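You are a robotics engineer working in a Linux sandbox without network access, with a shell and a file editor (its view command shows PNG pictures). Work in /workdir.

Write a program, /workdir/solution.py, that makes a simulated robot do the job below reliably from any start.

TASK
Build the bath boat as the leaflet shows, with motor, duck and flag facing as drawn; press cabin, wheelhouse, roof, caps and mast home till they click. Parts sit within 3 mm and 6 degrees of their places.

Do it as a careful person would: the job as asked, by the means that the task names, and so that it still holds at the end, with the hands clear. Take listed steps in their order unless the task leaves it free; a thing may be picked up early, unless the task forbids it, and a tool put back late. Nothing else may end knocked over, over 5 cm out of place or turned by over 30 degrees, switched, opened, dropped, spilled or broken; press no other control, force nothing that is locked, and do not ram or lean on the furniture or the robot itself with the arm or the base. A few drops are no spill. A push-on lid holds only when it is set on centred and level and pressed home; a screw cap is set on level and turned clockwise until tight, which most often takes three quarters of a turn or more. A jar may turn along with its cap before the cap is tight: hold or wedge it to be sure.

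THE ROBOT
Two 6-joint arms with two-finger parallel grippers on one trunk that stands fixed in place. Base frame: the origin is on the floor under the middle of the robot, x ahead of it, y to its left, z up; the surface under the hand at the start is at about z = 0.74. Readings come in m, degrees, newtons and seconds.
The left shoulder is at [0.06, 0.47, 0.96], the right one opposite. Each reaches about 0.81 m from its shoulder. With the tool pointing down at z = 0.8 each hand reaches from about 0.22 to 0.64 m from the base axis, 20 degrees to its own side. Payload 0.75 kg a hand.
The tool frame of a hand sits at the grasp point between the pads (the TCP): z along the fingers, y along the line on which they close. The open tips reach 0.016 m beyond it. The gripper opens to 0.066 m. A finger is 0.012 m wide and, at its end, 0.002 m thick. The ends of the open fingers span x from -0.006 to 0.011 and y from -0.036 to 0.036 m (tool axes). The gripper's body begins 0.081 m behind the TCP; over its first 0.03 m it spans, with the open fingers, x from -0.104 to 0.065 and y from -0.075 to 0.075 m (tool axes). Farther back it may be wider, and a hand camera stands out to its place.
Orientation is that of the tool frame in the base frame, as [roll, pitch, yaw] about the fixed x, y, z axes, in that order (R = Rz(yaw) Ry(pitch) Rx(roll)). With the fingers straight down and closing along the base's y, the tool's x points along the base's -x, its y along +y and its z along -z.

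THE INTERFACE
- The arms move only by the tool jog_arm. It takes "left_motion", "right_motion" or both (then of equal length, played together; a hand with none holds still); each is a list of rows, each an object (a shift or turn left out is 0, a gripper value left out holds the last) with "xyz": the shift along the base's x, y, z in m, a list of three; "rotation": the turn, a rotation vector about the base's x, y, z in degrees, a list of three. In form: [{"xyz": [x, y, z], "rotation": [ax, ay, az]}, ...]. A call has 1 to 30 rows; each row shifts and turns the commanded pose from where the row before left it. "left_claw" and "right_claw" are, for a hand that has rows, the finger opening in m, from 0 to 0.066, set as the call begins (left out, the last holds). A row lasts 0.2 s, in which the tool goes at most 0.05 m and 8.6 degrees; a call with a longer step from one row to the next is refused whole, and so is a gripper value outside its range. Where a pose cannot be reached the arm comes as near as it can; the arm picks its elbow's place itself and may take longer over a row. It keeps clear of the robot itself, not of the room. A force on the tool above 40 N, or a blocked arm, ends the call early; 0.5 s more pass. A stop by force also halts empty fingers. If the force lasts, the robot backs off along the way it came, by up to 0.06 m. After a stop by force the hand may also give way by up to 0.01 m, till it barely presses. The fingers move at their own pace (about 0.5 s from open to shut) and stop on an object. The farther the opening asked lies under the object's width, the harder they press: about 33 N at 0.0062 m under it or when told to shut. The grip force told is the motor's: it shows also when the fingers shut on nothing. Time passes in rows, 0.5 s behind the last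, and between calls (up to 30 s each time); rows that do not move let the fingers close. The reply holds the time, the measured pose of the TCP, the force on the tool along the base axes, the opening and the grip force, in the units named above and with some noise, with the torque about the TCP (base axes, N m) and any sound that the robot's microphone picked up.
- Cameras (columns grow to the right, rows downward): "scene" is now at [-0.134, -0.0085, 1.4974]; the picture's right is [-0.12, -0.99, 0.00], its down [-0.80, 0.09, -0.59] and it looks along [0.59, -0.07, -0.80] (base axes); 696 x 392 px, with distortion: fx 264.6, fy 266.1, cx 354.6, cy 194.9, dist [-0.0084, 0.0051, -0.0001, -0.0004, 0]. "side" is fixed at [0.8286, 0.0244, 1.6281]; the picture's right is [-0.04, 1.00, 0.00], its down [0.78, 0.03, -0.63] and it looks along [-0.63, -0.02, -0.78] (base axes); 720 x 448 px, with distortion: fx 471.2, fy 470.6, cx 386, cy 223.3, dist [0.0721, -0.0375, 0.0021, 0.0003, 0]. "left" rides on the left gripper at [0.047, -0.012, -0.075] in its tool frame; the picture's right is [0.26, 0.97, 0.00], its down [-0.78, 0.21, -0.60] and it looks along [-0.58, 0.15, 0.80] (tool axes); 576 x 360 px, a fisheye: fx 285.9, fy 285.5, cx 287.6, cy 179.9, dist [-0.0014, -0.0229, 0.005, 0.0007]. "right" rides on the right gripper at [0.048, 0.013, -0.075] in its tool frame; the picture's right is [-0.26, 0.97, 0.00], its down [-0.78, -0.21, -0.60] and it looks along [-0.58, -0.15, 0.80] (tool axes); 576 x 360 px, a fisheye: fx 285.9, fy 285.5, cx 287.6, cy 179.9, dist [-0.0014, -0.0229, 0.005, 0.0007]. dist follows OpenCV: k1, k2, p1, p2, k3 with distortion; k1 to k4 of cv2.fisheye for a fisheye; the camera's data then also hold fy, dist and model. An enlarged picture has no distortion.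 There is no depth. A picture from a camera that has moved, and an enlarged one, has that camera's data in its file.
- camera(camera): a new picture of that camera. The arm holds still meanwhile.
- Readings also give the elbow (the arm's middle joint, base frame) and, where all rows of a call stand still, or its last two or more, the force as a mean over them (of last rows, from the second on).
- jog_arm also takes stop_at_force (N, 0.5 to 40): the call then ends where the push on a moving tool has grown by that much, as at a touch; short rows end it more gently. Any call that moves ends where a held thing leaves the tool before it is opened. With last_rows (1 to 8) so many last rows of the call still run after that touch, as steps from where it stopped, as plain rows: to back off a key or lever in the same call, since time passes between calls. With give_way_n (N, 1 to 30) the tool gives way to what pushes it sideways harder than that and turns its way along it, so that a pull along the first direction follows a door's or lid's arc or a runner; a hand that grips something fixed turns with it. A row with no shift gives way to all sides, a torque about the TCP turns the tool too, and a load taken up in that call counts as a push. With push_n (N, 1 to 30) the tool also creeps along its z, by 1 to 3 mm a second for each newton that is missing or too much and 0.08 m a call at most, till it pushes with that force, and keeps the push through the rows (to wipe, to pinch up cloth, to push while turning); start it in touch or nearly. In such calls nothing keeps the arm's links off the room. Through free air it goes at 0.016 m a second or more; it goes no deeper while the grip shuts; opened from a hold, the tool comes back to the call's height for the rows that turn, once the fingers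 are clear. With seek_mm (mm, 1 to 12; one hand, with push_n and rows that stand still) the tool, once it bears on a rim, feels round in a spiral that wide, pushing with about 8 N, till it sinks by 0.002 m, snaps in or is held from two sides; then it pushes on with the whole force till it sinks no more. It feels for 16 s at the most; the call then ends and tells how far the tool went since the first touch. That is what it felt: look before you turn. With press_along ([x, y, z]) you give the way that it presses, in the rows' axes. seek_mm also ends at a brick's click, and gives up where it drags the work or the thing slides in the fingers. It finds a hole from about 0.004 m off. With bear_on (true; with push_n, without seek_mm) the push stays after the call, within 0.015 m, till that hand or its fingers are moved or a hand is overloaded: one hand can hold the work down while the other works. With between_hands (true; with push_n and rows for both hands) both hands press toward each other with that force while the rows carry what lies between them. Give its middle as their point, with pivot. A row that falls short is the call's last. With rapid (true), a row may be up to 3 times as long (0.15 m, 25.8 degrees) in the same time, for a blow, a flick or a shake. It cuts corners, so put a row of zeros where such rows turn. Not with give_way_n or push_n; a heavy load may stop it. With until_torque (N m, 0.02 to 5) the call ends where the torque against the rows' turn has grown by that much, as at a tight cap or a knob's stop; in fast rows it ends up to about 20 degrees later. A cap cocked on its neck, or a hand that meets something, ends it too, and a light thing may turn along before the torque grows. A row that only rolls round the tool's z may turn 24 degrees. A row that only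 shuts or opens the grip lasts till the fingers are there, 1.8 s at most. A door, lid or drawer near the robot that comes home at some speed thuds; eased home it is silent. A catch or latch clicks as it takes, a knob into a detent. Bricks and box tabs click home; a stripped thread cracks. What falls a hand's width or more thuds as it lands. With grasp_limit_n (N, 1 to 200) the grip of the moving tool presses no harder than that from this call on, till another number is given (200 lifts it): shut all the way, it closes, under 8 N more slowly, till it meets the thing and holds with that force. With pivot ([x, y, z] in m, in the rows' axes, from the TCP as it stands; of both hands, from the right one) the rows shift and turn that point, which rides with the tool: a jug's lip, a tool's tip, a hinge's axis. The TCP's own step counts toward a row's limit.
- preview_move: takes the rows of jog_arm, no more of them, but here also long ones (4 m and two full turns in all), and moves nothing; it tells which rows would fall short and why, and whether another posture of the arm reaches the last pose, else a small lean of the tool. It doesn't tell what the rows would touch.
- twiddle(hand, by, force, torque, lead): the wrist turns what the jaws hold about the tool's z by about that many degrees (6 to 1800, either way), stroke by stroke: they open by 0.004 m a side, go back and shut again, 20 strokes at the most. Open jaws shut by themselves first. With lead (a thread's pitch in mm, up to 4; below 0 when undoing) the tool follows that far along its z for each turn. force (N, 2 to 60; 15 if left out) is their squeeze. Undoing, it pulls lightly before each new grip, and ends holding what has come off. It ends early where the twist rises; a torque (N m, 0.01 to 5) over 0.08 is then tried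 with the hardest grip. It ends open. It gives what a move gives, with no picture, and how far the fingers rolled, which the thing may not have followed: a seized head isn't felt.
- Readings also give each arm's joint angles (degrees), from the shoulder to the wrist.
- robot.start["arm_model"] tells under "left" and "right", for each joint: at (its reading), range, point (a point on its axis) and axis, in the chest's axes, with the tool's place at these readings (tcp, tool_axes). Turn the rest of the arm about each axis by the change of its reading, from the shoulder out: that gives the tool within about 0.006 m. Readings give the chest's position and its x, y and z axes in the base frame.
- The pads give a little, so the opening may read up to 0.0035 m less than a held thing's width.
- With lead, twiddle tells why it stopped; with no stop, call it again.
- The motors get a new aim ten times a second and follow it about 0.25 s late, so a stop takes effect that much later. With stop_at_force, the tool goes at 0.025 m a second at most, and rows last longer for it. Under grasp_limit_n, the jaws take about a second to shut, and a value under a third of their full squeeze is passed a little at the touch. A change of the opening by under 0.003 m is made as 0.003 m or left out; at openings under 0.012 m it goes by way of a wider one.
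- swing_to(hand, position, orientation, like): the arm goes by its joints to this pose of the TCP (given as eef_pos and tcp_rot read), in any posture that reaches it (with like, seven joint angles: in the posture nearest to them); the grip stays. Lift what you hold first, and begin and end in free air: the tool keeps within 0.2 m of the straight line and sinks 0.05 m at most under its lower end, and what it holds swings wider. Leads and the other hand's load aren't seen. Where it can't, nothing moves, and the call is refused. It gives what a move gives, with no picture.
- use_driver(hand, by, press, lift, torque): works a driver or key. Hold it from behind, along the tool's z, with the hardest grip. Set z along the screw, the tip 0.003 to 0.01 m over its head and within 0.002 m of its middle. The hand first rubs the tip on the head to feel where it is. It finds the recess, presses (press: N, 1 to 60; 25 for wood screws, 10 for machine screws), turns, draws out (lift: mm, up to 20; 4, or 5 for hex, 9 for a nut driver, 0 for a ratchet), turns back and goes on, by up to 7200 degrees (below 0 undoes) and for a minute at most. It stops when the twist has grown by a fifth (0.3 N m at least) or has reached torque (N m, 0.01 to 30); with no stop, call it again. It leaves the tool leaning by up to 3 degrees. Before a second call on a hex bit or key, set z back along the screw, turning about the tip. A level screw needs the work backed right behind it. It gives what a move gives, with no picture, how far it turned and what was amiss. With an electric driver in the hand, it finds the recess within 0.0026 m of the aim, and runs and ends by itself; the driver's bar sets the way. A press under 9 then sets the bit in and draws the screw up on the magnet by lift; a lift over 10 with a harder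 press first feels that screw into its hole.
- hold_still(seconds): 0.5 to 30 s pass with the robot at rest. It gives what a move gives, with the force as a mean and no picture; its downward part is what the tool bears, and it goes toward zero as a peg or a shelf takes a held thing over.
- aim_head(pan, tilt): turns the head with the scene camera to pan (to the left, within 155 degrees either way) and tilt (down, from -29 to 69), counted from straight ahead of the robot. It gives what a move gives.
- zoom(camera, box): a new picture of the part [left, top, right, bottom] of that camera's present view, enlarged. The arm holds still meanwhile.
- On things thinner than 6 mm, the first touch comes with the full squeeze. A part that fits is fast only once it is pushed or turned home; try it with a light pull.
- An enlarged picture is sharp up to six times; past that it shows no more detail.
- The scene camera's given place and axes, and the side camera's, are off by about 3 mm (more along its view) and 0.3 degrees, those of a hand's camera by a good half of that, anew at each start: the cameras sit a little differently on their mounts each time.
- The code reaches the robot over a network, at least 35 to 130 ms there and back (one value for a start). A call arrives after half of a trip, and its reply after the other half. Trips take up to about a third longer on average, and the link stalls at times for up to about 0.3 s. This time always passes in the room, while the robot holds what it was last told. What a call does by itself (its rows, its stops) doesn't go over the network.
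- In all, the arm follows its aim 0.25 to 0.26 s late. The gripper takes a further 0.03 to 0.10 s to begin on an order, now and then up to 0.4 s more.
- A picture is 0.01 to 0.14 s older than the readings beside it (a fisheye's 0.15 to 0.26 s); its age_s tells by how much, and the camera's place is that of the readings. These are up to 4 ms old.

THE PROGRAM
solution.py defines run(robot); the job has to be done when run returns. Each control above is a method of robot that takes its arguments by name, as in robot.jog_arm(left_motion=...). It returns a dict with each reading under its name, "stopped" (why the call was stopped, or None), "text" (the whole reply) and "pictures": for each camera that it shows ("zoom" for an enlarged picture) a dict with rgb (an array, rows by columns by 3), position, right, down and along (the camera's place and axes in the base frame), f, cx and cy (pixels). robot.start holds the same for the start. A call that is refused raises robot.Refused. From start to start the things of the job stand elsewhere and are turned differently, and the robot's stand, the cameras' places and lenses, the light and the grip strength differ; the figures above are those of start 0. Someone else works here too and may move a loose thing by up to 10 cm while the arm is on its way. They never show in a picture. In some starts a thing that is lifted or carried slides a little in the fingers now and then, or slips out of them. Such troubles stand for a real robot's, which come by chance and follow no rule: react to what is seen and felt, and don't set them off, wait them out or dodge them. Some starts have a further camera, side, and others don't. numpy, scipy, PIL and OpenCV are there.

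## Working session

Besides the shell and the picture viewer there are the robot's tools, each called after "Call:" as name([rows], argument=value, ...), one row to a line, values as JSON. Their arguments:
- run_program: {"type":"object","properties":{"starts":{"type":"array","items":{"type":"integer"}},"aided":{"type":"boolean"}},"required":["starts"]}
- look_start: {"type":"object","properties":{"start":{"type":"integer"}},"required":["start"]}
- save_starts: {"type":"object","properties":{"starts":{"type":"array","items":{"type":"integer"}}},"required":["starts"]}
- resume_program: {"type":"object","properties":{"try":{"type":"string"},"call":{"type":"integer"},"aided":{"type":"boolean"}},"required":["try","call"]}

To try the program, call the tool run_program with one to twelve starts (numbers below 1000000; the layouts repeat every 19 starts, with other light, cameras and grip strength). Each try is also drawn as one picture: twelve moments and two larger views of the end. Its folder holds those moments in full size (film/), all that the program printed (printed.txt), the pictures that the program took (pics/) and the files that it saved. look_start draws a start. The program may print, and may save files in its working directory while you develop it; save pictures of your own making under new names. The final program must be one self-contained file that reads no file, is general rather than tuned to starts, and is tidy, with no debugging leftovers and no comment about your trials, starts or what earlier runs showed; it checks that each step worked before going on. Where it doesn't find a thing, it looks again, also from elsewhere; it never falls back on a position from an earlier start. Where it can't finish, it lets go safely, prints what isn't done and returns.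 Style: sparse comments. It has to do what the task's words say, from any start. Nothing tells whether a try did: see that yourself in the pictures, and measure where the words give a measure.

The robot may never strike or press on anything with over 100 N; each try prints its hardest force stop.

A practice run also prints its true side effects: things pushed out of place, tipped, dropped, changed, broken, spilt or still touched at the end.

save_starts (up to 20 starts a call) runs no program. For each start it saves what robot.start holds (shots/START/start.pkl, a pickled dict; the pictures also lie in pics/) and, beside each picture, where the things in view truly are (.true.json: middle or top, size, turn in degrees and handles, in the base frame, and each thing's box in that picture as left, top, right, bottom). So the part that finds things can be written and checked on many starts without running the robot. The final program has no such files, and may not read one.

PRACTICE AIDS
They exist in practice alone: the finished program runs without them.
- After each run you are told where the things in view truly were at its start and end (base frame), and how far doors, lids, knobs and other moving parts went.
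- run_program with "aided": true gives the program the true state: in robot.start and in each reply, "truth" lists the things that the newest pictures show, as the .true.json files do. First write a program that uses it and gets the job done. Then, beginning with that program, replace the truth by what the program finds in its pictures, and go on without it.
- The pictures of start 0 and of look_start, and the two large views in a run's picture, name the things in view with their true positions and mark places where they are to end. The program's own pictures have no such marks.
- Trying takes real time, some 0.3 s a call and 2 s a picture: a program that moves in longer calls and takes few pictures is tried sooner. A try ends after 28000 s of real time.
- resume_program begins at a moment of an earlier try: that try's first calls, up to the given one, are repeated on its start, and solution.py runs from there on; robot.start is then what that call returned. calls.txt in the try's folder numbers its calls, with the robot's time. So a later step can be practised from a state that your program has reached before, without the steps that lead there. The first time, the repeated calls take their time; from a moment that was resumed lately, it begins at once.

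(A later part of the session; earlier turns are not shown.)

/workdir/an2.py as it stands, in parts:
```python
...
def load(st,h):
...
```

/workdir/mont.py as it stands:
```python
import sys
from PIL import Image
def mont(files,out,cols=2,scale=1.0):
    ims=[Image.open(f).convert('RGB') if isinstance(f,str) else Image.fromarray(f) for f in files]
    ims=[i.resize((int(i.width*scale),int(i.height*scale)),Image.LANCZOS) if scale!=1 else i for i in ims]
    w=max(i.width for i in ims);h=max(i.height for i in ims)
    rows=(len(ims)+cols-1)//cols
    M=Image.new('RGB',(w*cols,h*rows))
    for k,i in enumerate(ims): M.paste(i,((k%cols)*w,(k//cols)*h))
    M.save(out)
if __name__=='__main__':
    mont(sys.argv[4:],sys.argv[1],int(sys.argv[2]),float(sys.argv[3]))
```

View /tmp/a.png

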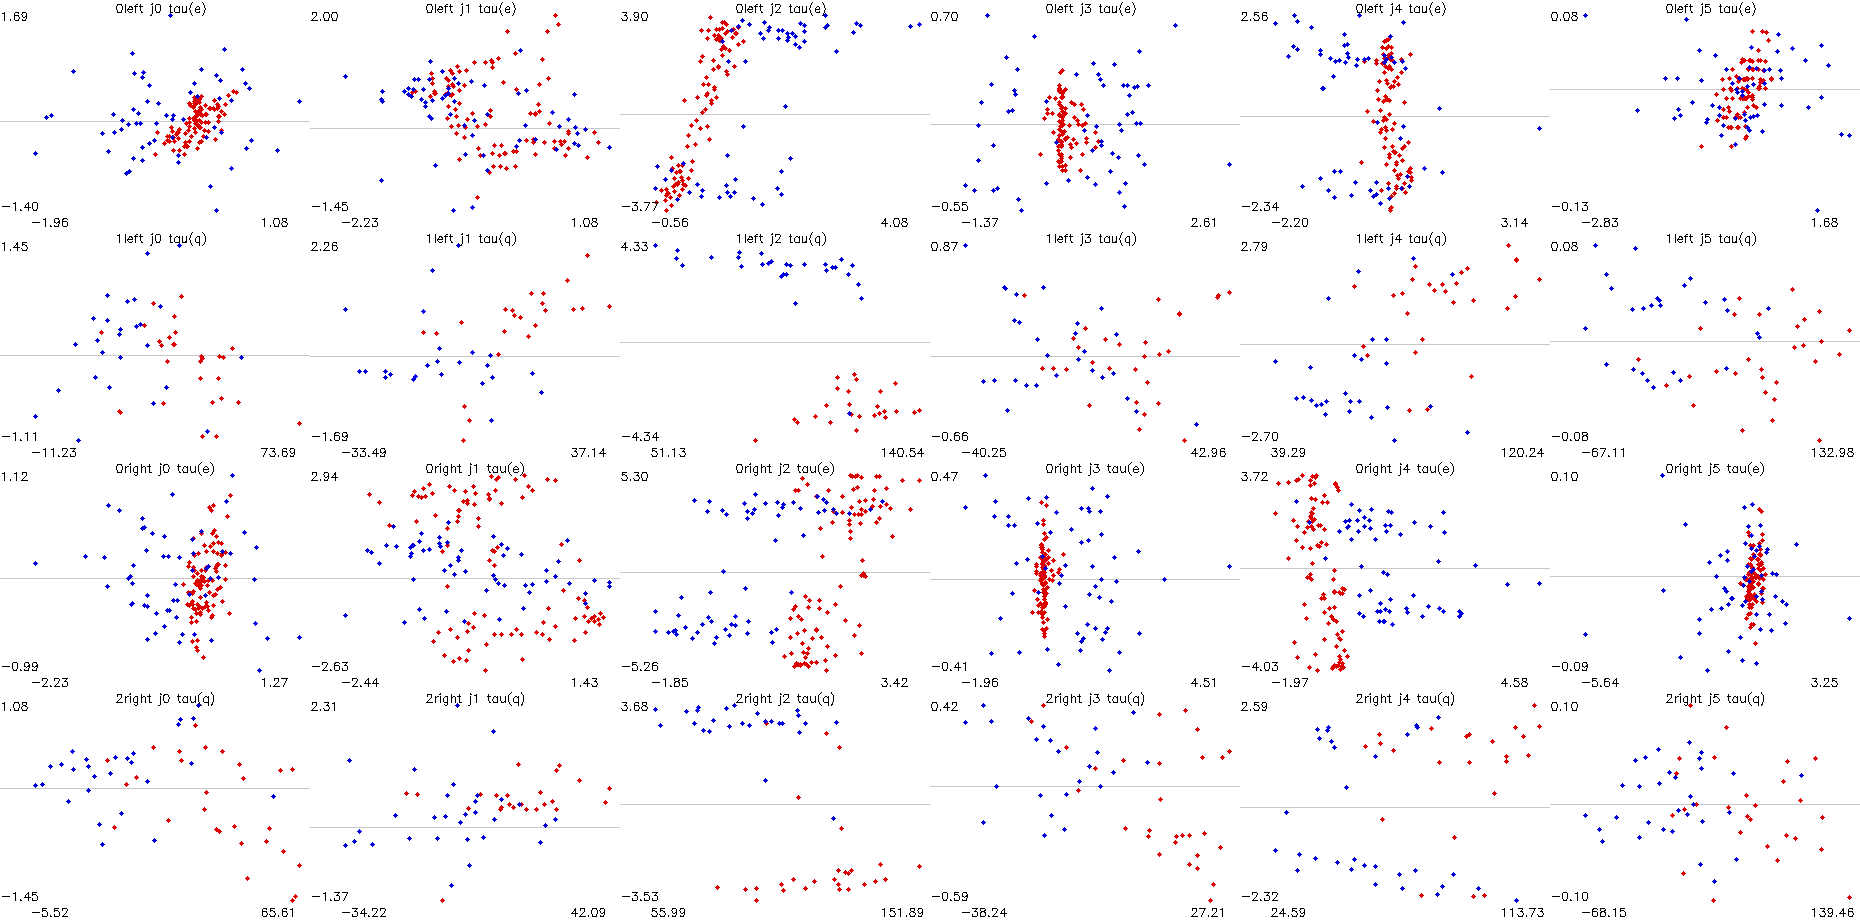

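```bash
mkdir -p /workdir/src /workdir/exp; cd /workdir; cat > src/a_math.py <<'E'
import itertools
import math

import cv2
import numpy as np
from scipy.spatial.transform import Rotation

MM = 0.001
DEG = math.pi / 180
EX, EY, EZ = np.eye(3)


def unit(v):
    v = np.asarray(v, float)
    return v / np.maximum(np.linalg.norm(v, axis=-1, keepdims=True), 1e-12)


def rot(v):
    return cv2.Rodrigues(np.asarray(v, float).reshape(3, 1).copy())[0]


def rotvec(R):
    return Rotation.from_matrix(R).as_rotvec()


def rx(a):
    c, s = math.cos(a), math.sin(a)
    return np.array([[1, 0, 0], [0, c, -s], [0, s, c]])


def ry(a):
    c, s = math.cos(a), math.sin(a)
    return np.array([[c, 0, s], [0, 1, 0], [-s, 0, c]])


def rz(a):
    c, s = math.cos(a), math.sin(a)
    return np.array([[c, -s, 0], [s, c, 0], [0, 0, 1]])


def pose(p=(0, 0, 0), R=None):
    T = np.eye(4)
    T[:3, 3] = p
    if R is not None:
        T[:3, :3] = R
    return T


def inv(T):
    return pose(-T[:3, :3].T @ T[:3, 3], T[:3, :3].T)


def apply(T, P):
    return P @ T[:3, :3].T + T[:3, 3]


def shifted(T, d):
    return pose(T[:3, 3] + d, T[:3, :3])


def gap(A, B):
    """Shift and turn that take pose A to pose B."""
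    return np.r_[B[:3, 3] - A[:3, 3], rotvec(B[:3, :3] @ A[:3, :3].T)]


def moved(T, d):
    return pose(T[:3, 3] + d[:3], rot(d[3:]) @ T[:3, :3])


def norm(v):
    return float(np.linalg.norm(v))


def angle(a, b):
    return math.acos(float(np.clip(unit(a) @ unit(b), -1, 1)))


def wrap(a):
    return (a + math.pi) % (2 * math.pi) - math.pi


def heading(T):
    return math.atan2(T[1, 0], T[0, 0])


def align(a, b):
    """Smallest rotation that takes direction a to direction b."""
    axis = np.cross(unit(a), unit(b))
    if norm(axis) < 1e-9:
        axis = np.cross(a, EX if abs(unit(a)[0]) < 0.9 else EY)
    return rot(unit(axis) * angle(a, b))


def skew(v):
    return np.array([[0, -v[2], v[1]], [v[2], 0, -v[0]], [-v[1], v[0], 0]])

E
cat > src/k_kin.py <<'E'

class Kinematics:
    """Closed-form model of one arm: waist, shoulder, elbow and a three-axis wrist."""

    def __init__(self, model, chest):
        used = [0, 1, 3, 4, 5, 6]
        points = np.array(model["point"])[used]
        self.shoulder = points[1] + np.round(chest, 3)
        side = float(np.sign(model["axis"][0][2]))
        self.signs = np.array([side, 1, 1, side, 1, side])
        limits = np.radians(np.array(model["range"])[used]) * self.signs[:, None]
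        self.low, self.high = limits.min(1), limits.max(1)
        upper = points[2] - points[1]
        self.upper = norm(upper)
        out = rz(side * model["at"][0] * DEG) @ EX
        self.crook = math.atan2(upper @ out, upper[2]) - model["at"][1] * DEG
        self.fore = norm(points[4] - points[2])
        self.hand = norm(np.array(model["tcp"]) - points[4])

    def chain(self, q):
        R0 = rz(q[0])
        R2 = R0 @ ry(q[1] + q[2])
        R3 = R2 @ rz(q[3])
        R = R3 @ ry(q[4]) @ rz(q[5])
        elbow = self.shoulder + self.upper * (R0 @ ry(q[1] + self.crook))[:, 2]
        wrist = elbow + self.fore * R2[:, 2]
        axes = np.array([EZ, R0[:, 1], R0[:, 1], R2[:, 2], R3[:, 1], R[:, 2]])
        points = np.array([self.shoulder, self.shoulder, elbow, wrist, wrist, wrist])
        return pose(wrist + self.hand * R[:, 2], R), axes, points

    def forward(self, q):
        return self.chain(q)[0]

    def jacobian(self, q):
        T, axes, points = self.chain(q)
        return np.vstack([np.cross(axes, T[:3, 3] - points).T, axes.T])

    def stretch(self, T):
        return norm(T[:3, 3] - self.hand * T[:3, 2] - self.shoulder)

    def inverse(self, T, near=None, margin=0.0):
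        """Joint angles for a tool pose, or None; with near, those that continue from it."""
        w = T[:3, 3] - self.hand * T[:3, 2] - self.shoulder
        d = norm(w)
        c = (d * d - self.upper ** 2 - self.fore ** 2) / (2 * self.upper * self.fore)
        if abs(c) >= 1:
            return None
        bend = math.acos(c)
        lean = math.atan2(math.hypot(w[0], w[1]), w[2])
        lean -= math.atan2(self.fore * math.sin(bend), self.upper + self.fore * c)
        q = [math.atan2(w[1], w[0]), lean - self.crook, bend + self.crook]
        W = (rz(q[0]) @ ry(q[1] + q[2])).T @ T[:3, :3]
        q += [math.atan2(W[1, 2], W[0, 2]), math.acos(min(1, W[2, 2])), math.atan2(W[2, 1], -W[2, 0])]
        q = np.array(q)
        if near is not None:
            other = q + [0, 0, 0, math.pi, -2 * q[4], math.pi]
            return min((near + wrap(v - near) for v in (q, other)), key=lambda v: norm(v - near))
        return q if np.all((q > self.low + margin) & (q < self.high - margin)) else None

E
cat > exp/rig.py <<'E'

import pickle, time
from PIL import Image
class Rig:
    def __init__(s,robot):
        s.robot=robot; s.r=robot.start
        s.kin={h:Kinematics(s.r['arm_model'][h],s.r['chest position']) for h in('left','right')}
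        s.cmd={h:s.read(h) for h in s.kin}
        s.log=[]; s.n=0
    def read(s,h):
        return pose(s.r[h+'_eef_pos'],Rotation.from_euler('xyz',s.r[h+'_tcp_rot'],degrees=True).as_matrix())
    def q(s,h):
        return s.kin[h].inverse(s.read(h),np.radians(np.delete(s.r[h+'_joint angles'],2))*s.kin[h].signs)
    def play(s,h,poses,**k):
        for i in range(0,len(poses),30):
            rows=[]
            for T in poses[i:i+30]:
                d=gap(s.cmd[h],T); s.cmd[h]=T
                rows.append({'xyz':d[:3].tolist(),'rotation':np.degrees(d[3:]).tolist()})
            s.r=s.robot.jog_arm(**{h+'_motion':rows},**k)
            s.log.append(('jog',h,s.cmd[h],rows,k,{a:b for a,b in s.r.items() if a!='pictures'}))
            if s.r['stopped']: print('stopped',s.r['stopped']); s.cmd[h]=s.read(h); return False
        return True
    def line(s,h,T,step=0.04,**k):
        A=s.cmd[h]; d=gap(A,T); n=int(max(1,np.ceil(norm(d[:3])/step),np.ceil(norm(d[3:])/(8*DEG))))
        return s.play(h,[moved(A,d*(i+1)/n) for i in range(n)],**k)
    def joint(s,h,T,**k):
        K=s.kin[h]; q0=K.inverse(s.cmd[h],s.q(h)); q1=K.inverse(T)
        n=1
        while 1:
            P=[s.cmd[h]]+[K.forward(q0+(q1-q0)*(i+1)/n) for i in range(n)]
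            G=[gap(a,b) for a,b in zip(P,P[1:])]
            if max(max(norm(g[:3])/0.047,norm(g[3:])/(8.3*DEG)) for g in G)<1: break
            n+=1
        return s.play(h,P[1:],**k)
    def shot(s,cam,box=None,tag=None,h=None):
        r=s.robot.zoom(camera=cam,box=box) if box is not None else s.robot.camera(camera=cam)
        p=r['pictures']['zoom' if box is not None else cam]
        s.log.append(('pic',cam,tag,p,{a:b for a,b in s.r.items() if a!='pictures'},{a:b for a,b in r.items() if a!='pictures'}))
        return p
    def save(s): pickle.dump(s.log,open('log.pkl','wb'))
E
cat > exp/collect.py <<'E'
def run(robot):
    g=Rig(robot)
    things=robot.start['truth']
    if isinstance(things,dict): things=things['things']
    mount={}
    for h in g.kin:
        p=robot.start['pictures'][h]
        mount[h]=inv(g.read(h))@pose(p['position'],np.array([p['right'],p['down'],p['along']]).T)
    down=np.diag([-1.,1,-1])
    park={'left':pose([0.25,0.5,1.08],down),'right':pose([0.25,-0.5,1.08],down)}
    for h in park:
        g.line(h,shifted(g.cmd[h],[0,0,max(0,1.05-g.cmd[h][2,3])])); g.joint(h,park[h])
    for cam in('scene','side'):
        p=robot.start['pictures'][cam]
        for t in things:
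            if 'board' in t['name']: continue
            v=np.array([p['right'],p['down'],p['along']])@(np.array(t['centre'])-p['position'])
            u=p['cx']+p['f']*v[0]/v[2]; w=p['cy']+p['f']*v[1]/v[2]
            a=58 if cam=='scene' else (80 if 'hull' in t['name'] else 60)
            H,W=p['rgb'].shape[:2]
            u=np.clip(u,a,W-a);w=np.clip(w,a*.56,H-a*.56)
            if cam=='side' or 'hull' in t['name']: g.shot(cam,[int(u-a),int(w-a*.56),int(u+a),int(w+a*.56)],t)
    try:
      for h in park:
        K=g.kin[h]
        todo=[t for t in things if 'board' not in t['name'] and ((t['centre'][1]>0.04)==(h=='left') or 'hull' in t['name'])]
        for yaw,tilt in((-120,10),(-40,-15),(40,10),(120,-15)):
            for t in todo:
                size=max(t['size']); c=np.array(t['centre'])
                spots=[(c,size)]
                if 'hull' in t['name']:
                    a=rz(t['yaw']*DEG)@EX
                    spots=[(c,0.25),(c+a*0.05,0.11),(c-a*0.07,0.11)]
                for c,size in spots:
                    az=math.atan2(*(c-K.shoulder)[1::-1])
                    R=rz(az+yaw*DEG)@down@ry(tilt*DEG)
                    C=R@mount[h][:3,:3]
                    dist=0.19 if size<0.1 else 0.21 if size<0.2 else 0.3
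                    look=unit(C[:,2]-0.12*C[:,1])
                    T=pose(c-look*dist-R@mount[h][:3,3],R)
                    if K.inverse(T,margin=0.05) is None or K.stretch(T)>0.595 or T[0,3]>0.52 or T[0,3]<0.2: continue
                    g.line(h,shifted(g.cmd[h],[0,0,0.04])) if norm(gap(g.cmd[h],T)[3:])>0.5 else 0
                    g.joint(h,T)
                    a=min(286,max(70,286*size/dist*0.75+45))
                    g.shot(h,[int(288-a),int(max(0,146-a*0.625)),int(288+a),int(min(360,146+a*0.625))],t)
        g.line(h,shifted(g.cmd[h],[0,0,0.08])); g.joint(h,park[h])
    finally: g.save()
E
cat src/a_math.py src/k_kin.py exp/rig.py exp/collect.py > solution.py
python3 - <<'E'
exec(open('/workdir/solution.py').read())
d=pickle.load(open('/workdir/shots/3/start.pkl','rb'))
class R: start=d
g=Rig(R)
for h in g.kin:
    K=g.kin[h];print(K.shoulder,K.upper,K.crook/DEG,K.fore,K.hand,K.low/DEG,np.degrees(g.q(h))*K.signs,d[h+'_joint angles'],K.inverse(g.read(h))/DEG)
E
```

```text
[0.06 0.47 0.96] 0.30584912947399406 11.220877199370062 0.30001856609216704 0.19971064067795685 [-175. -104.    2. -175. -105. -175.] [ 4.07286083e+01  8.19577827e+00  7.99807562e+01 -4.31606778e-02
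  9.23875020e+01  4.06256264e+01] [40.7, 8.2, 0.0, 80.1, 0.0, 92.4, 40.5] [-4.07286083e+01  8.19577827e+00  7.99807562e+01  4.31606778e-02
  9.23875020e+01 -4.06256264e+01]
[ 0.06 -0.47  0.96] 0.3057955362656558 11.22058821181065 0.30002936522947216 0.19971594828656025 [-175. -104.    2. -175. -105. -175.] [ 5.17016301e+01  1.59016495e+01  7.95815338e+01 -5.81503271e-02
  8.52355933e+01  5.17047290e+01] [51.7, 15.9, 0.0, 79.5, 0.0, 85.3, 51.6] [ 5.17016301e+01  1.59016495e+01  7.95815338e+01 -5.81503271e-02
  8.52355933e+01  5.17047290e+01]
```

Call:
run_program(starts=[0,7,9,15], aided=true)

```text
start 0: the program ran to its end; ended at 159 s after 179 calls; force stops 0; side effects: none; picture: runs/004_start0/film.png
truly, at the start (base frame, m): toy boat hull middle [0.431, -0.016, 0.763], turned 97.0 degrees; ballast weight middle [0.375, 0.171, 0.763], turned -109.0 degrees; clockwork motor middle [0.302, 0.204, 0.764], turned -26.0 degrees; paddle wheel middle [0.444, 0.457, 0.772], turned 146.0 degrees; upper deck middle [0.228, 0.321, 0.759], turned -91.0 degrees; duck captain middle [0.43, 0.297, 0.761], turned 144.0 degrees; boat funnel middle [0.369, -0.294, 0.766], turned -28.0 degrees; boat funnel middle [0.406, -0.494, 0.751], turned 168.0 degrees; toy life ring middle [0.248, -0.459, 0.753], turned 162.0 degrees; boat cabin middle [0.311, 0.308, 0.776], turned -81.0 degrees; wheelhouse middle [0.428, 0.199, 0.765], turned -44.0 degrees; wheelhouse roof middle [0.273, -0.228, 0.755], turned 166.0 degrees; funnel cap middle [0.417, -0.202, 0.751], turned -83.0 degrees; funnel cap middle [0.464, -0.303, 0.754], turned 78.0 degrees; flag mast middle [0.361, -0.385, 0.754], turned 106.0 degrees; boat parts board middle [0.322, 0.273, 0.747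], turned -91.0 degrees
truly, at the end (base frame, m): toy boat hull middle [0.431, -0.016, 0.763], turned 97.0 degrees; ballast weight middle [0.375, 0.171, 0.763], turned -109.0 degrees; clockwork motor middle [0.302, 0.204, 0.764], turned -26.0 degrees; paddle wheel middle [0.444, 0.457, 0.772], turned 146.0 degrees; upper deck middle [0.228, 0.321, 0.759], turned -91.0 degrees; duck captain middle [0.43, 0.297, 0.761], turned 144.0 degrees; boat funnel middle [0.369, -0.294, 0.766], turned -28.0 degrees; boat funnel middle [0.406, -0.494, 0.751], turned 168.0 degrees; toy life ring middle [0.248, -0.459, 0.753], turned 162.0 degrees; boat cabin middle [0.311, 0.308, 0.776], turned -81.0 degrees; wheelhouse middle [0.428, 0.199, 0.765], turned -44.0 degrees; wheelhouse roof middle [0.273, -0.228, 0.755], turned 166.0 degrees; funnel cap middle [0.417, -0.202, 0.751], turned -83.0 degrees; funnel cap middle [0.464, -0.303, 0.754], turned 78.0 degrees; flag mast middle [0.361, -0.385, 0.754], turned 106.0 degrees; boat trim board middle [0.33, -0.335, 0.752], turned -90.0 degrees

start 7: the program ran to its end; ended at 147 s after 176 calls; force stops 0; side effects: none; picture: runs/004_start7/film.png
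truly, at the start (base frame, m): toy boat hull middle [0.373, 0.024, 0.763], turned -85.0 degrees; ballast weight middle [0.413, 0.235, 0.763], turned 163.0 degrees; clockwork motor middle [0.259, 0.169, 0.752], turned 165.0 degrees; paddle wheel middle [0.417, 0.379, 0.775], turned 19.0 degrees; upper deck middle [0.217, 0.372, 0.759], turned -94.0 degrees; duck captain middle [0.27, 0.243, 0.761], turned -67.0 degrees; boat funnel middle [0.366, -0.202, 0.766], turned 39.0 degrees; boat funnel middle [0.432, -0.234, 0.766], turned -59.0 degrees; toy life ring middle [0.271, -0.18, 0.753], turned 178.0 degrees; boat cabin middle [0.307, 0.366, 0.787], turned -94.0 degrees; wheelhouse middle [0.321, 0.221, 0.765], turned -106.0 degrees; wheelhouse roof middle [0.335, -0.331, 0.755], turned -122.0 degrees; funnel cap middle [0.423, -0.358, 0.754], turned 18.0 degrees; funnel cap middle [0.411, -0.304, 0.754], turned 172.0 degrees; flag mast middle [0.29, -0.401, 0.746], turned -80.0 degrees; boat parts board middle [0.309, 0.321, 0.747], turned -94.0 degrees
truly, at the end (base frame, m): toy boat hull middle [0.373, 0.024, 0.763], turned -85.0 degrees; ballast weight middle [0.413, 0.235, 0.763], turned 163.0 degrees; clockwork motor middle [0.259, 0.169, 0.752], turned 165.0 degrees; paddle wheel middle [0.417, 0.379, 0.775], turned 19.0 degrees; upper deck middle [0.217, 0.372, 0.759], turned -94.0 degrees; duck captain middle [0.27, 0.243, 0.761], turned -67.0 degrees; boat funnel middle [0.366, -0.202, 0.766], turned 39.0 degrees; boat funnel middle [0.432, -0.234, 0.766], turned -59.0 degrees; toy life ring middle [0.271, -0.18, 0.753], turned 178.0 degrees; boat cabin middle [0.307, 0.366, 0.787], turned -94.0 degrees; wheelhouse middle [0.321, 0.221, 0.765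], turned -106.0 degrees; wheelhouse roof middle [0.335, -0.331, 0.755], turned -122.0 degrees; funnel cap middle [0.423, -0.358, 0.754], turned 18.0 degrees; funnel cap middle [0.411, -0.304, 0.754], turned 172.0 degrees; flag mast middle [0.29, -0.401, 0.746], turned -80.0 degrees; boat parts board middle [0.309, 0.321, 0.747], turned -94.0 degrees

start 9: the program ran to its end; ended at 160 s after 172 calls; force stops 0; side effects: none; picture: runs/004_start9/film.png
truly, at the start (base frame, m): toy boat hull middle [0.415, -0.034, 0.763], turned -9.0 degrees; ballast weight middle [0.37, 0.127, 0.763], turned 122.0 degrees; clockwork motor middle [0.524, 0.216, 0.752], turned 81.0 degrees; paddle wheel middle [0.465, 0.289, 0.775], turned -98.0 degrees; upper deck middle [0.266, 0.256, 0.759], turned -86.0 degrees; duck captain middle [0.255, 0.363, 0.749], turned 155.0 degrees; boat funnel middle [0.345, -0.166, 0.758], turned -5.0 degrees; boat funnel middle [0.457, -0.536, 0.751], turned 1.0 degrees; toy life ring middle [0.416, -0.306, 0.753], turned -171.0 degrees; boat cabin middle [0.356, 0.262, 0.787], turned -86.0 degrees; wheelhouse middle [0.319, 0.098, 0.765], turned -149.0 degrees; wheelhouse roof middle [0.386, -0.473, 0.755], turned -52.0 degrees; funnel cap middle [0.47, -0.262, 0.754], turned -40.0 degrees; funnel cap middle [0.334, -0.383, 0.754], turned -7.0 degrees; flag mast middle [0.462, -0.439, 0.754], turned 92.0 degrees; boat parts board middle [0.364, 0.217, 0.747], turned -86.0 degrees
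truly, at the end (base frame, m): toy boat hull middle [0.415, -0.034, 0.763], turned -9.0 degrees; ballast weight middle [0.37, 0.127, 0.763], turned 122.0 degrees; clockwork motor middle [0.524, 0.216, 0.752], turned 81.0 degrees; paddle wheel middle [0.465, 0.289, 0.775], turned -98.0 degrees; upper deck middle [0.266, 0.256, 0.759], turned -86.0 degrees; duck captain middle [0.255, 0.363, 0.749], turned 155.0 degrees; boat funnel middle [0.345, -0.166, 0.758], turned -5.0 degrees; boat funnel middle [0.457, -0.536, 0.751], turned 1.0 degrees; toy life ring middle [0.416, -0.306, 0.753], turned -171.0 degrees; boat cabin middle [0.356, 0.262, 0.787], turned -86.0 degrees; wheelhouse middle [0.319, 0.098, 0.765], turned -149.0 degrees; wheelhouse roof middle [0.386, -0.473, 0.755], turned -52.0 degrees; funnel cap middle [0.47, -0.262, 0.754], turned -40.0 degrees; funnel cap middle [0.334, -0.383, 0.754], turned -7.0 degrees; flag mast middle [0.462, -0.439, 0.754], turned 92.0 degrees; boat trim board middle [0.38, -0.385, 0.752], turned -90.0 degrees

start 15: the program ran to its end; ended at 152 s after 173 calls; force stops 0; side effects: none; picture: runs/004_start15/film.png
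truly, at the start (base frame, m): toy boat hull middle [0.339, 0.02, 0.763], turned 159.0 degrees; ballast weight middle [0.377, 0.249, 0.763], turned -20.0 degrees; clockwork motor middle [0.482, 0.231, 0.752], turned -137.0 degrees; paddle wheel middle [0.402, 0.439, 0.775], turned -93.0 degrees; upper deck middle [0.231, 0.423, 0.759], turned -93.0 degrees; duck captain middle [0.477, 0.335, 0.749], turned -57.0 degrees; boat funnel middle [0.491, -0.22, 0.751], turned 105.0 degrees; boat funnel middle [0.353, -0.13, 0.766], turned 127.0 degrees; toy life ring middle [0.39, -0.204, 0.753], turned 127.0 degrees; boat cabin middle [0.321, 0.418, 0.787], turned -93.0 degrees; wheelhouse middle [0.269, 0.259, 0.765], turned -156.0 degrees; wheelhouse roof middle [0.265, -0.326, 0.755], turned 93.0 degrees; funnel cap middle [0.341, -0.359, 0.751], turned 66.0 degrees; funnel cap middle [0.308, -0.176, 0.754], turned -70.0 degrees; flag mast middle [0.237, -0.158, 0.754], turned -2.0 degrees; boat parts board middle [0.323, 0.373, 0.747], turned -93.0 degrees
truly, at the end (base frame, m): toy boat hull middle [0.36, 0.11, 0.763], turned 158.0 degrees; ballast weight middle [0.377, 0.249, 0.763], turned -20.0 degrees; clockwork motor middle [0.482, 0.231, 0.752], turned -137.0 degrees; paddle wheel middle [0.402, 0.439, 0.775], turned -93.0 degrees; upper deck middle [0.231, 0.423, 0.759], turned -93.0 degrees; duck captain middle [0.477, 0.335, 0.749], turned -57.0 degrees; boat funnel middle [0.491, -0.22, 0.751], turned 105.0 degrees; boat funnel middle [0.353, -0.13, 0.766], turned 127.0 degrees; toy life ring middle [0.39, -0.204, 0.753], turned 127.0 degrees; boat cabin middle [0.321, 0.418, 0.787], turned -93.0 degrees; wheelhouse middle [0.269, 0.259, 0.765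], turned -156.0 degrees; wheelhouse roof middle [0.265, -0.326, 0.755], turned 93.0 degrees; funnel cap middle [0.341, -0.359, 0.751], turned 66.0 degrees; funnel cap middle [0.308, -0.176, 0.754], turned -70.0 degrees; flag mast middle [0.237, -0.158, 0.754], turned -2.0 degrees; boat parts board middle [0.323, 0.373, 0.747], turned -93.0 degrees
```

```bash
cd /workdir; df -h . | tail -1; du -sh runs; cat > ds.py <<'E'
import pickle,glob
def pics(pat='runs/004_*'):
    out=[]
    for d in sorted(glob.glob('/workdir/'+pat)):
        for e in pickle.load(open(d+'/log.pkl','rb')):
            if e[0]=='pic': out.append(dict(run=d.split('/')[-1],cam=e[1],t=e[2],p=e[3],r=e[4],r2=e[5]))
    return out
E
python3 - <<'E'
from ds import *
from mont import mont
import collections
P=pics()
print(collections.Counter((p['t']['name'],p['cam'] in('left','right')) for p in P))
print({k:v for k,v in P[-1]['p'].items() if k!='rgb'},P[-1]['r2'].keys())
H=[p['p']['rgb'] for p in P if 'hull' in p['t']['name'] and p['cam'] in('left','right') and p['run'][-1]=='7']
mont(H[:12],'/tmp/a.png',3)
E
```

```text
/dev/vda        252G  2.0G   80G   3% /
517M	runs
Counter({('toy boat hull', True): 53, ('funnel cap', True): 32, ('boat funnel', True): 31, ('ballast weight', True): 16, ('paddle wheel', True): 16, ('duck captain', True): 16, ('boat cabin', True): 16, ('wheelhouse', True): 16, ('toy life ring', True): 16, ('wheelhouse roof', True): 16, ('flag mast', True): 15, ('clockwork motor', True): 14, ('upper deck', True): 12, ('toy boat hull', False): 8, ('boat funnel', False): 8, ('funnel cap', False): 8, ('ballast weight', False): 4, ('clockwork motor', False): 4, ('paddle wheel', False): 4, ('upper deck', False): 4, ('duck captain', False): 4, ('toy life ring', False): 4, ('boat cabin', False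): 4, ('wheelhouse', False): 4, ('wheelhouse roof', False): 4, ('flag mast', False): 4})
{'position': array([ 0.5115, -0.5575,  0.8941]), 'right': array([-0.9292, -0.3555,  0.1   ]), 'down': array([-0.1474,  0.6053,  0.7822]), 'along': array([-0.3387,  0.7121, -0.615 ]), 'f': 461.2, 'cx': 288.0, 'cy': 358.5, 'age_s': 0.201} dict_keys(['stopped', 'text', '1.61 times; it has an f, cx and cy of its own', 'truth'])
```

View /tmp/a.png

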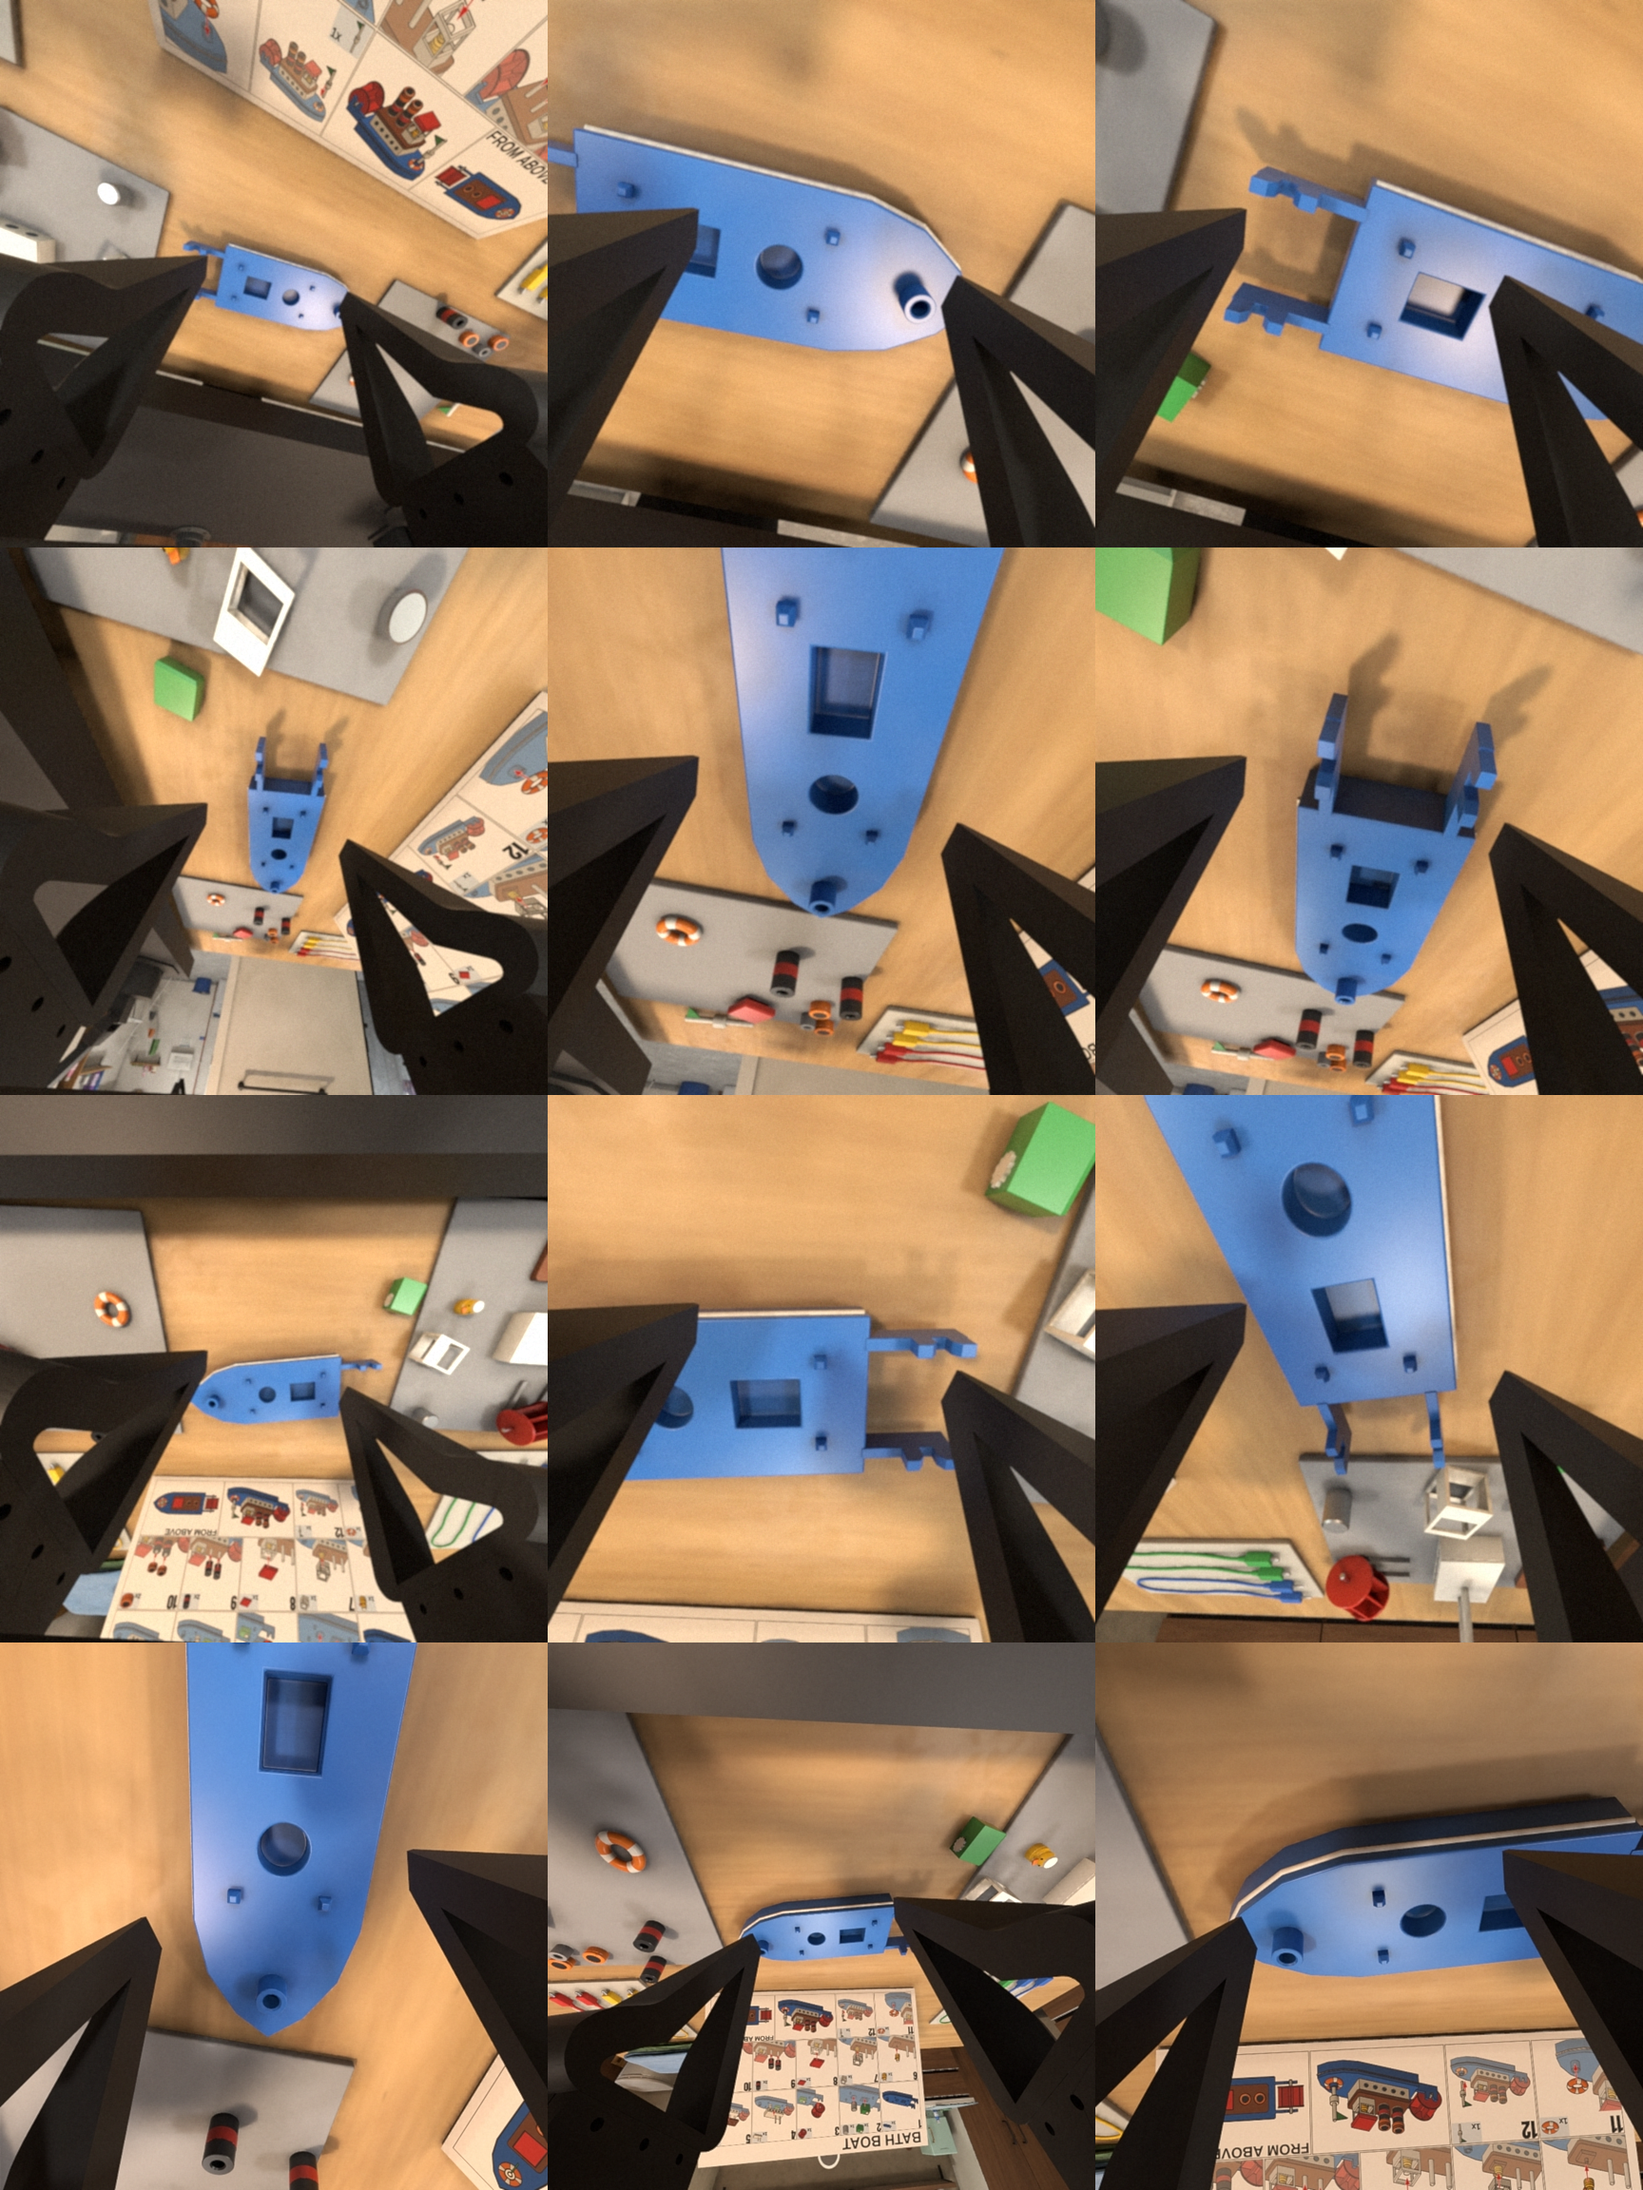

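```bash
cd /workdir; cat >> ds.py <<'E'
import numpy as np,cv2
def boxof(p):
    tr=p['r2']['truth']
    if isinstance(tr,dict): tr=tr.get('things',tr)
    c=[t for t in tr if t['name']==p['t']['name']]
    if not c: return None
    t=min(c,key=lambda t:np.linalg.norm(np.array(t['centre'])-p['t']['centre']))
    return t
def crop(p,size=300,m=0.62):
    t=boxof(p)
    if t is None: return None
    b=t.get('box') or list(t['boxes'].values())[0]
    cx,cy=(b[0]+b[2])/2,(b[1]+b[3])/2; a=max(b[2]-b[0],b[3]-b[1])*m
    s=size/(2*a)
    return cv2.warpAffine(p['p']['rgb'],np.array([[s,0,-s*(cx-a)],[0,s,-s*(cy-a)]]),(size,size),flags=cv2.INTER_CUBIC)
E
python3 - <<'E'
from ds import *
from mont import mont
P=pics()
print(P[-1]['r2']['truth'][0], P[-1]['r2']['text'])
def sheet(names,n,out,cols=6,size=280):
    ims=[]
    for nm in names:
        L=[crop(p,size) for p in P if p['t']['name']==nm and p['cam'] in('left','right')]
        L=[l for l in L if l is not None]
        ims+=[L[i] for i in np.linspace(0,len(L)-1,n).round().astype(int)]
    mont(ims,out,cols)
sheet(['clockwork motor','duck captain'],12,'/tmp/a.png')
sheet(['wheelhouse','paddle wheel'],12,'/tmp/b.png')
E
```

```text
{'name': 'toy boat hull', 'centre': [0.415, -0.034, 0.763], 'size': [0.251, 0.084, 0.046], 'yaw': -9.0, 'tilt': 0, 'foot_top_z': [0.74, 0.786]} 1.61 times; it has an f, cx and cy of its ownTraceback (most recent call last):
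  File "<stdin>", line 12, in <module>
  File "<stdin>", line 8, in sheet
  File "/workdir/ds.py", line 19, in crop
    b=t.get('box') or list(t['boxes'].values())[0]
                           ~^^^^^^^^^
KeyError: 'boxes'
```

```bash
cd /workdir; cat >> ds.py <<'E'
def crop(p,size=300,m=0.62):
    q=p['p'];t=p['t']
    v=np.array([q['right'],q['down'],q['along']])@(np.array(t['centre'])-q['position'])
    cx=q['cx']+q['f']*v[0]/v[2];cy=q['cy']+q['f']*v[1]/v[2]
    a=q['f']*(max(t['size'])*0.7+0.012)/v[2]
    s=size/(2*a)
    return cv2.warpAffine(q['rgb'],np.array([[s,0,-s*(cx-a)],[0,s,-s*(cy-a)]]),(size,size),flags=cv2.INTER_CUBIC)
E
python3 - <<'E'
from ds import *
from mont import mont
P=pics()
def sheet(names,n,out,cols=6,size=280):
    ims=[]
    for nm in names:
        L=[crop(p,size) for p in P if p['t']['name']==nm and p['cam'] in('left','right')]
        L=[l for l in L if l is not None]
        ims+=[L[i] for i in np.linspace(0,len(L)-1,n).round().astype(int)]
    mont(ims,out,cols)
sheet(['clockwork motor','duck captain'],12,'/tmp/a.png')
sheet(['wheelhouse','paddle wheel'],12,'/tmp/b.png')
sheet(['boat cabin','upper deck','flag mast','wheelhouse roof'],6,'/tmp/c.png')
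sheet(['ballast weight','boat funnel','funnel cap','toy life ring'],6,'/tmp/d.png')
E
```

```text
(no output)
```

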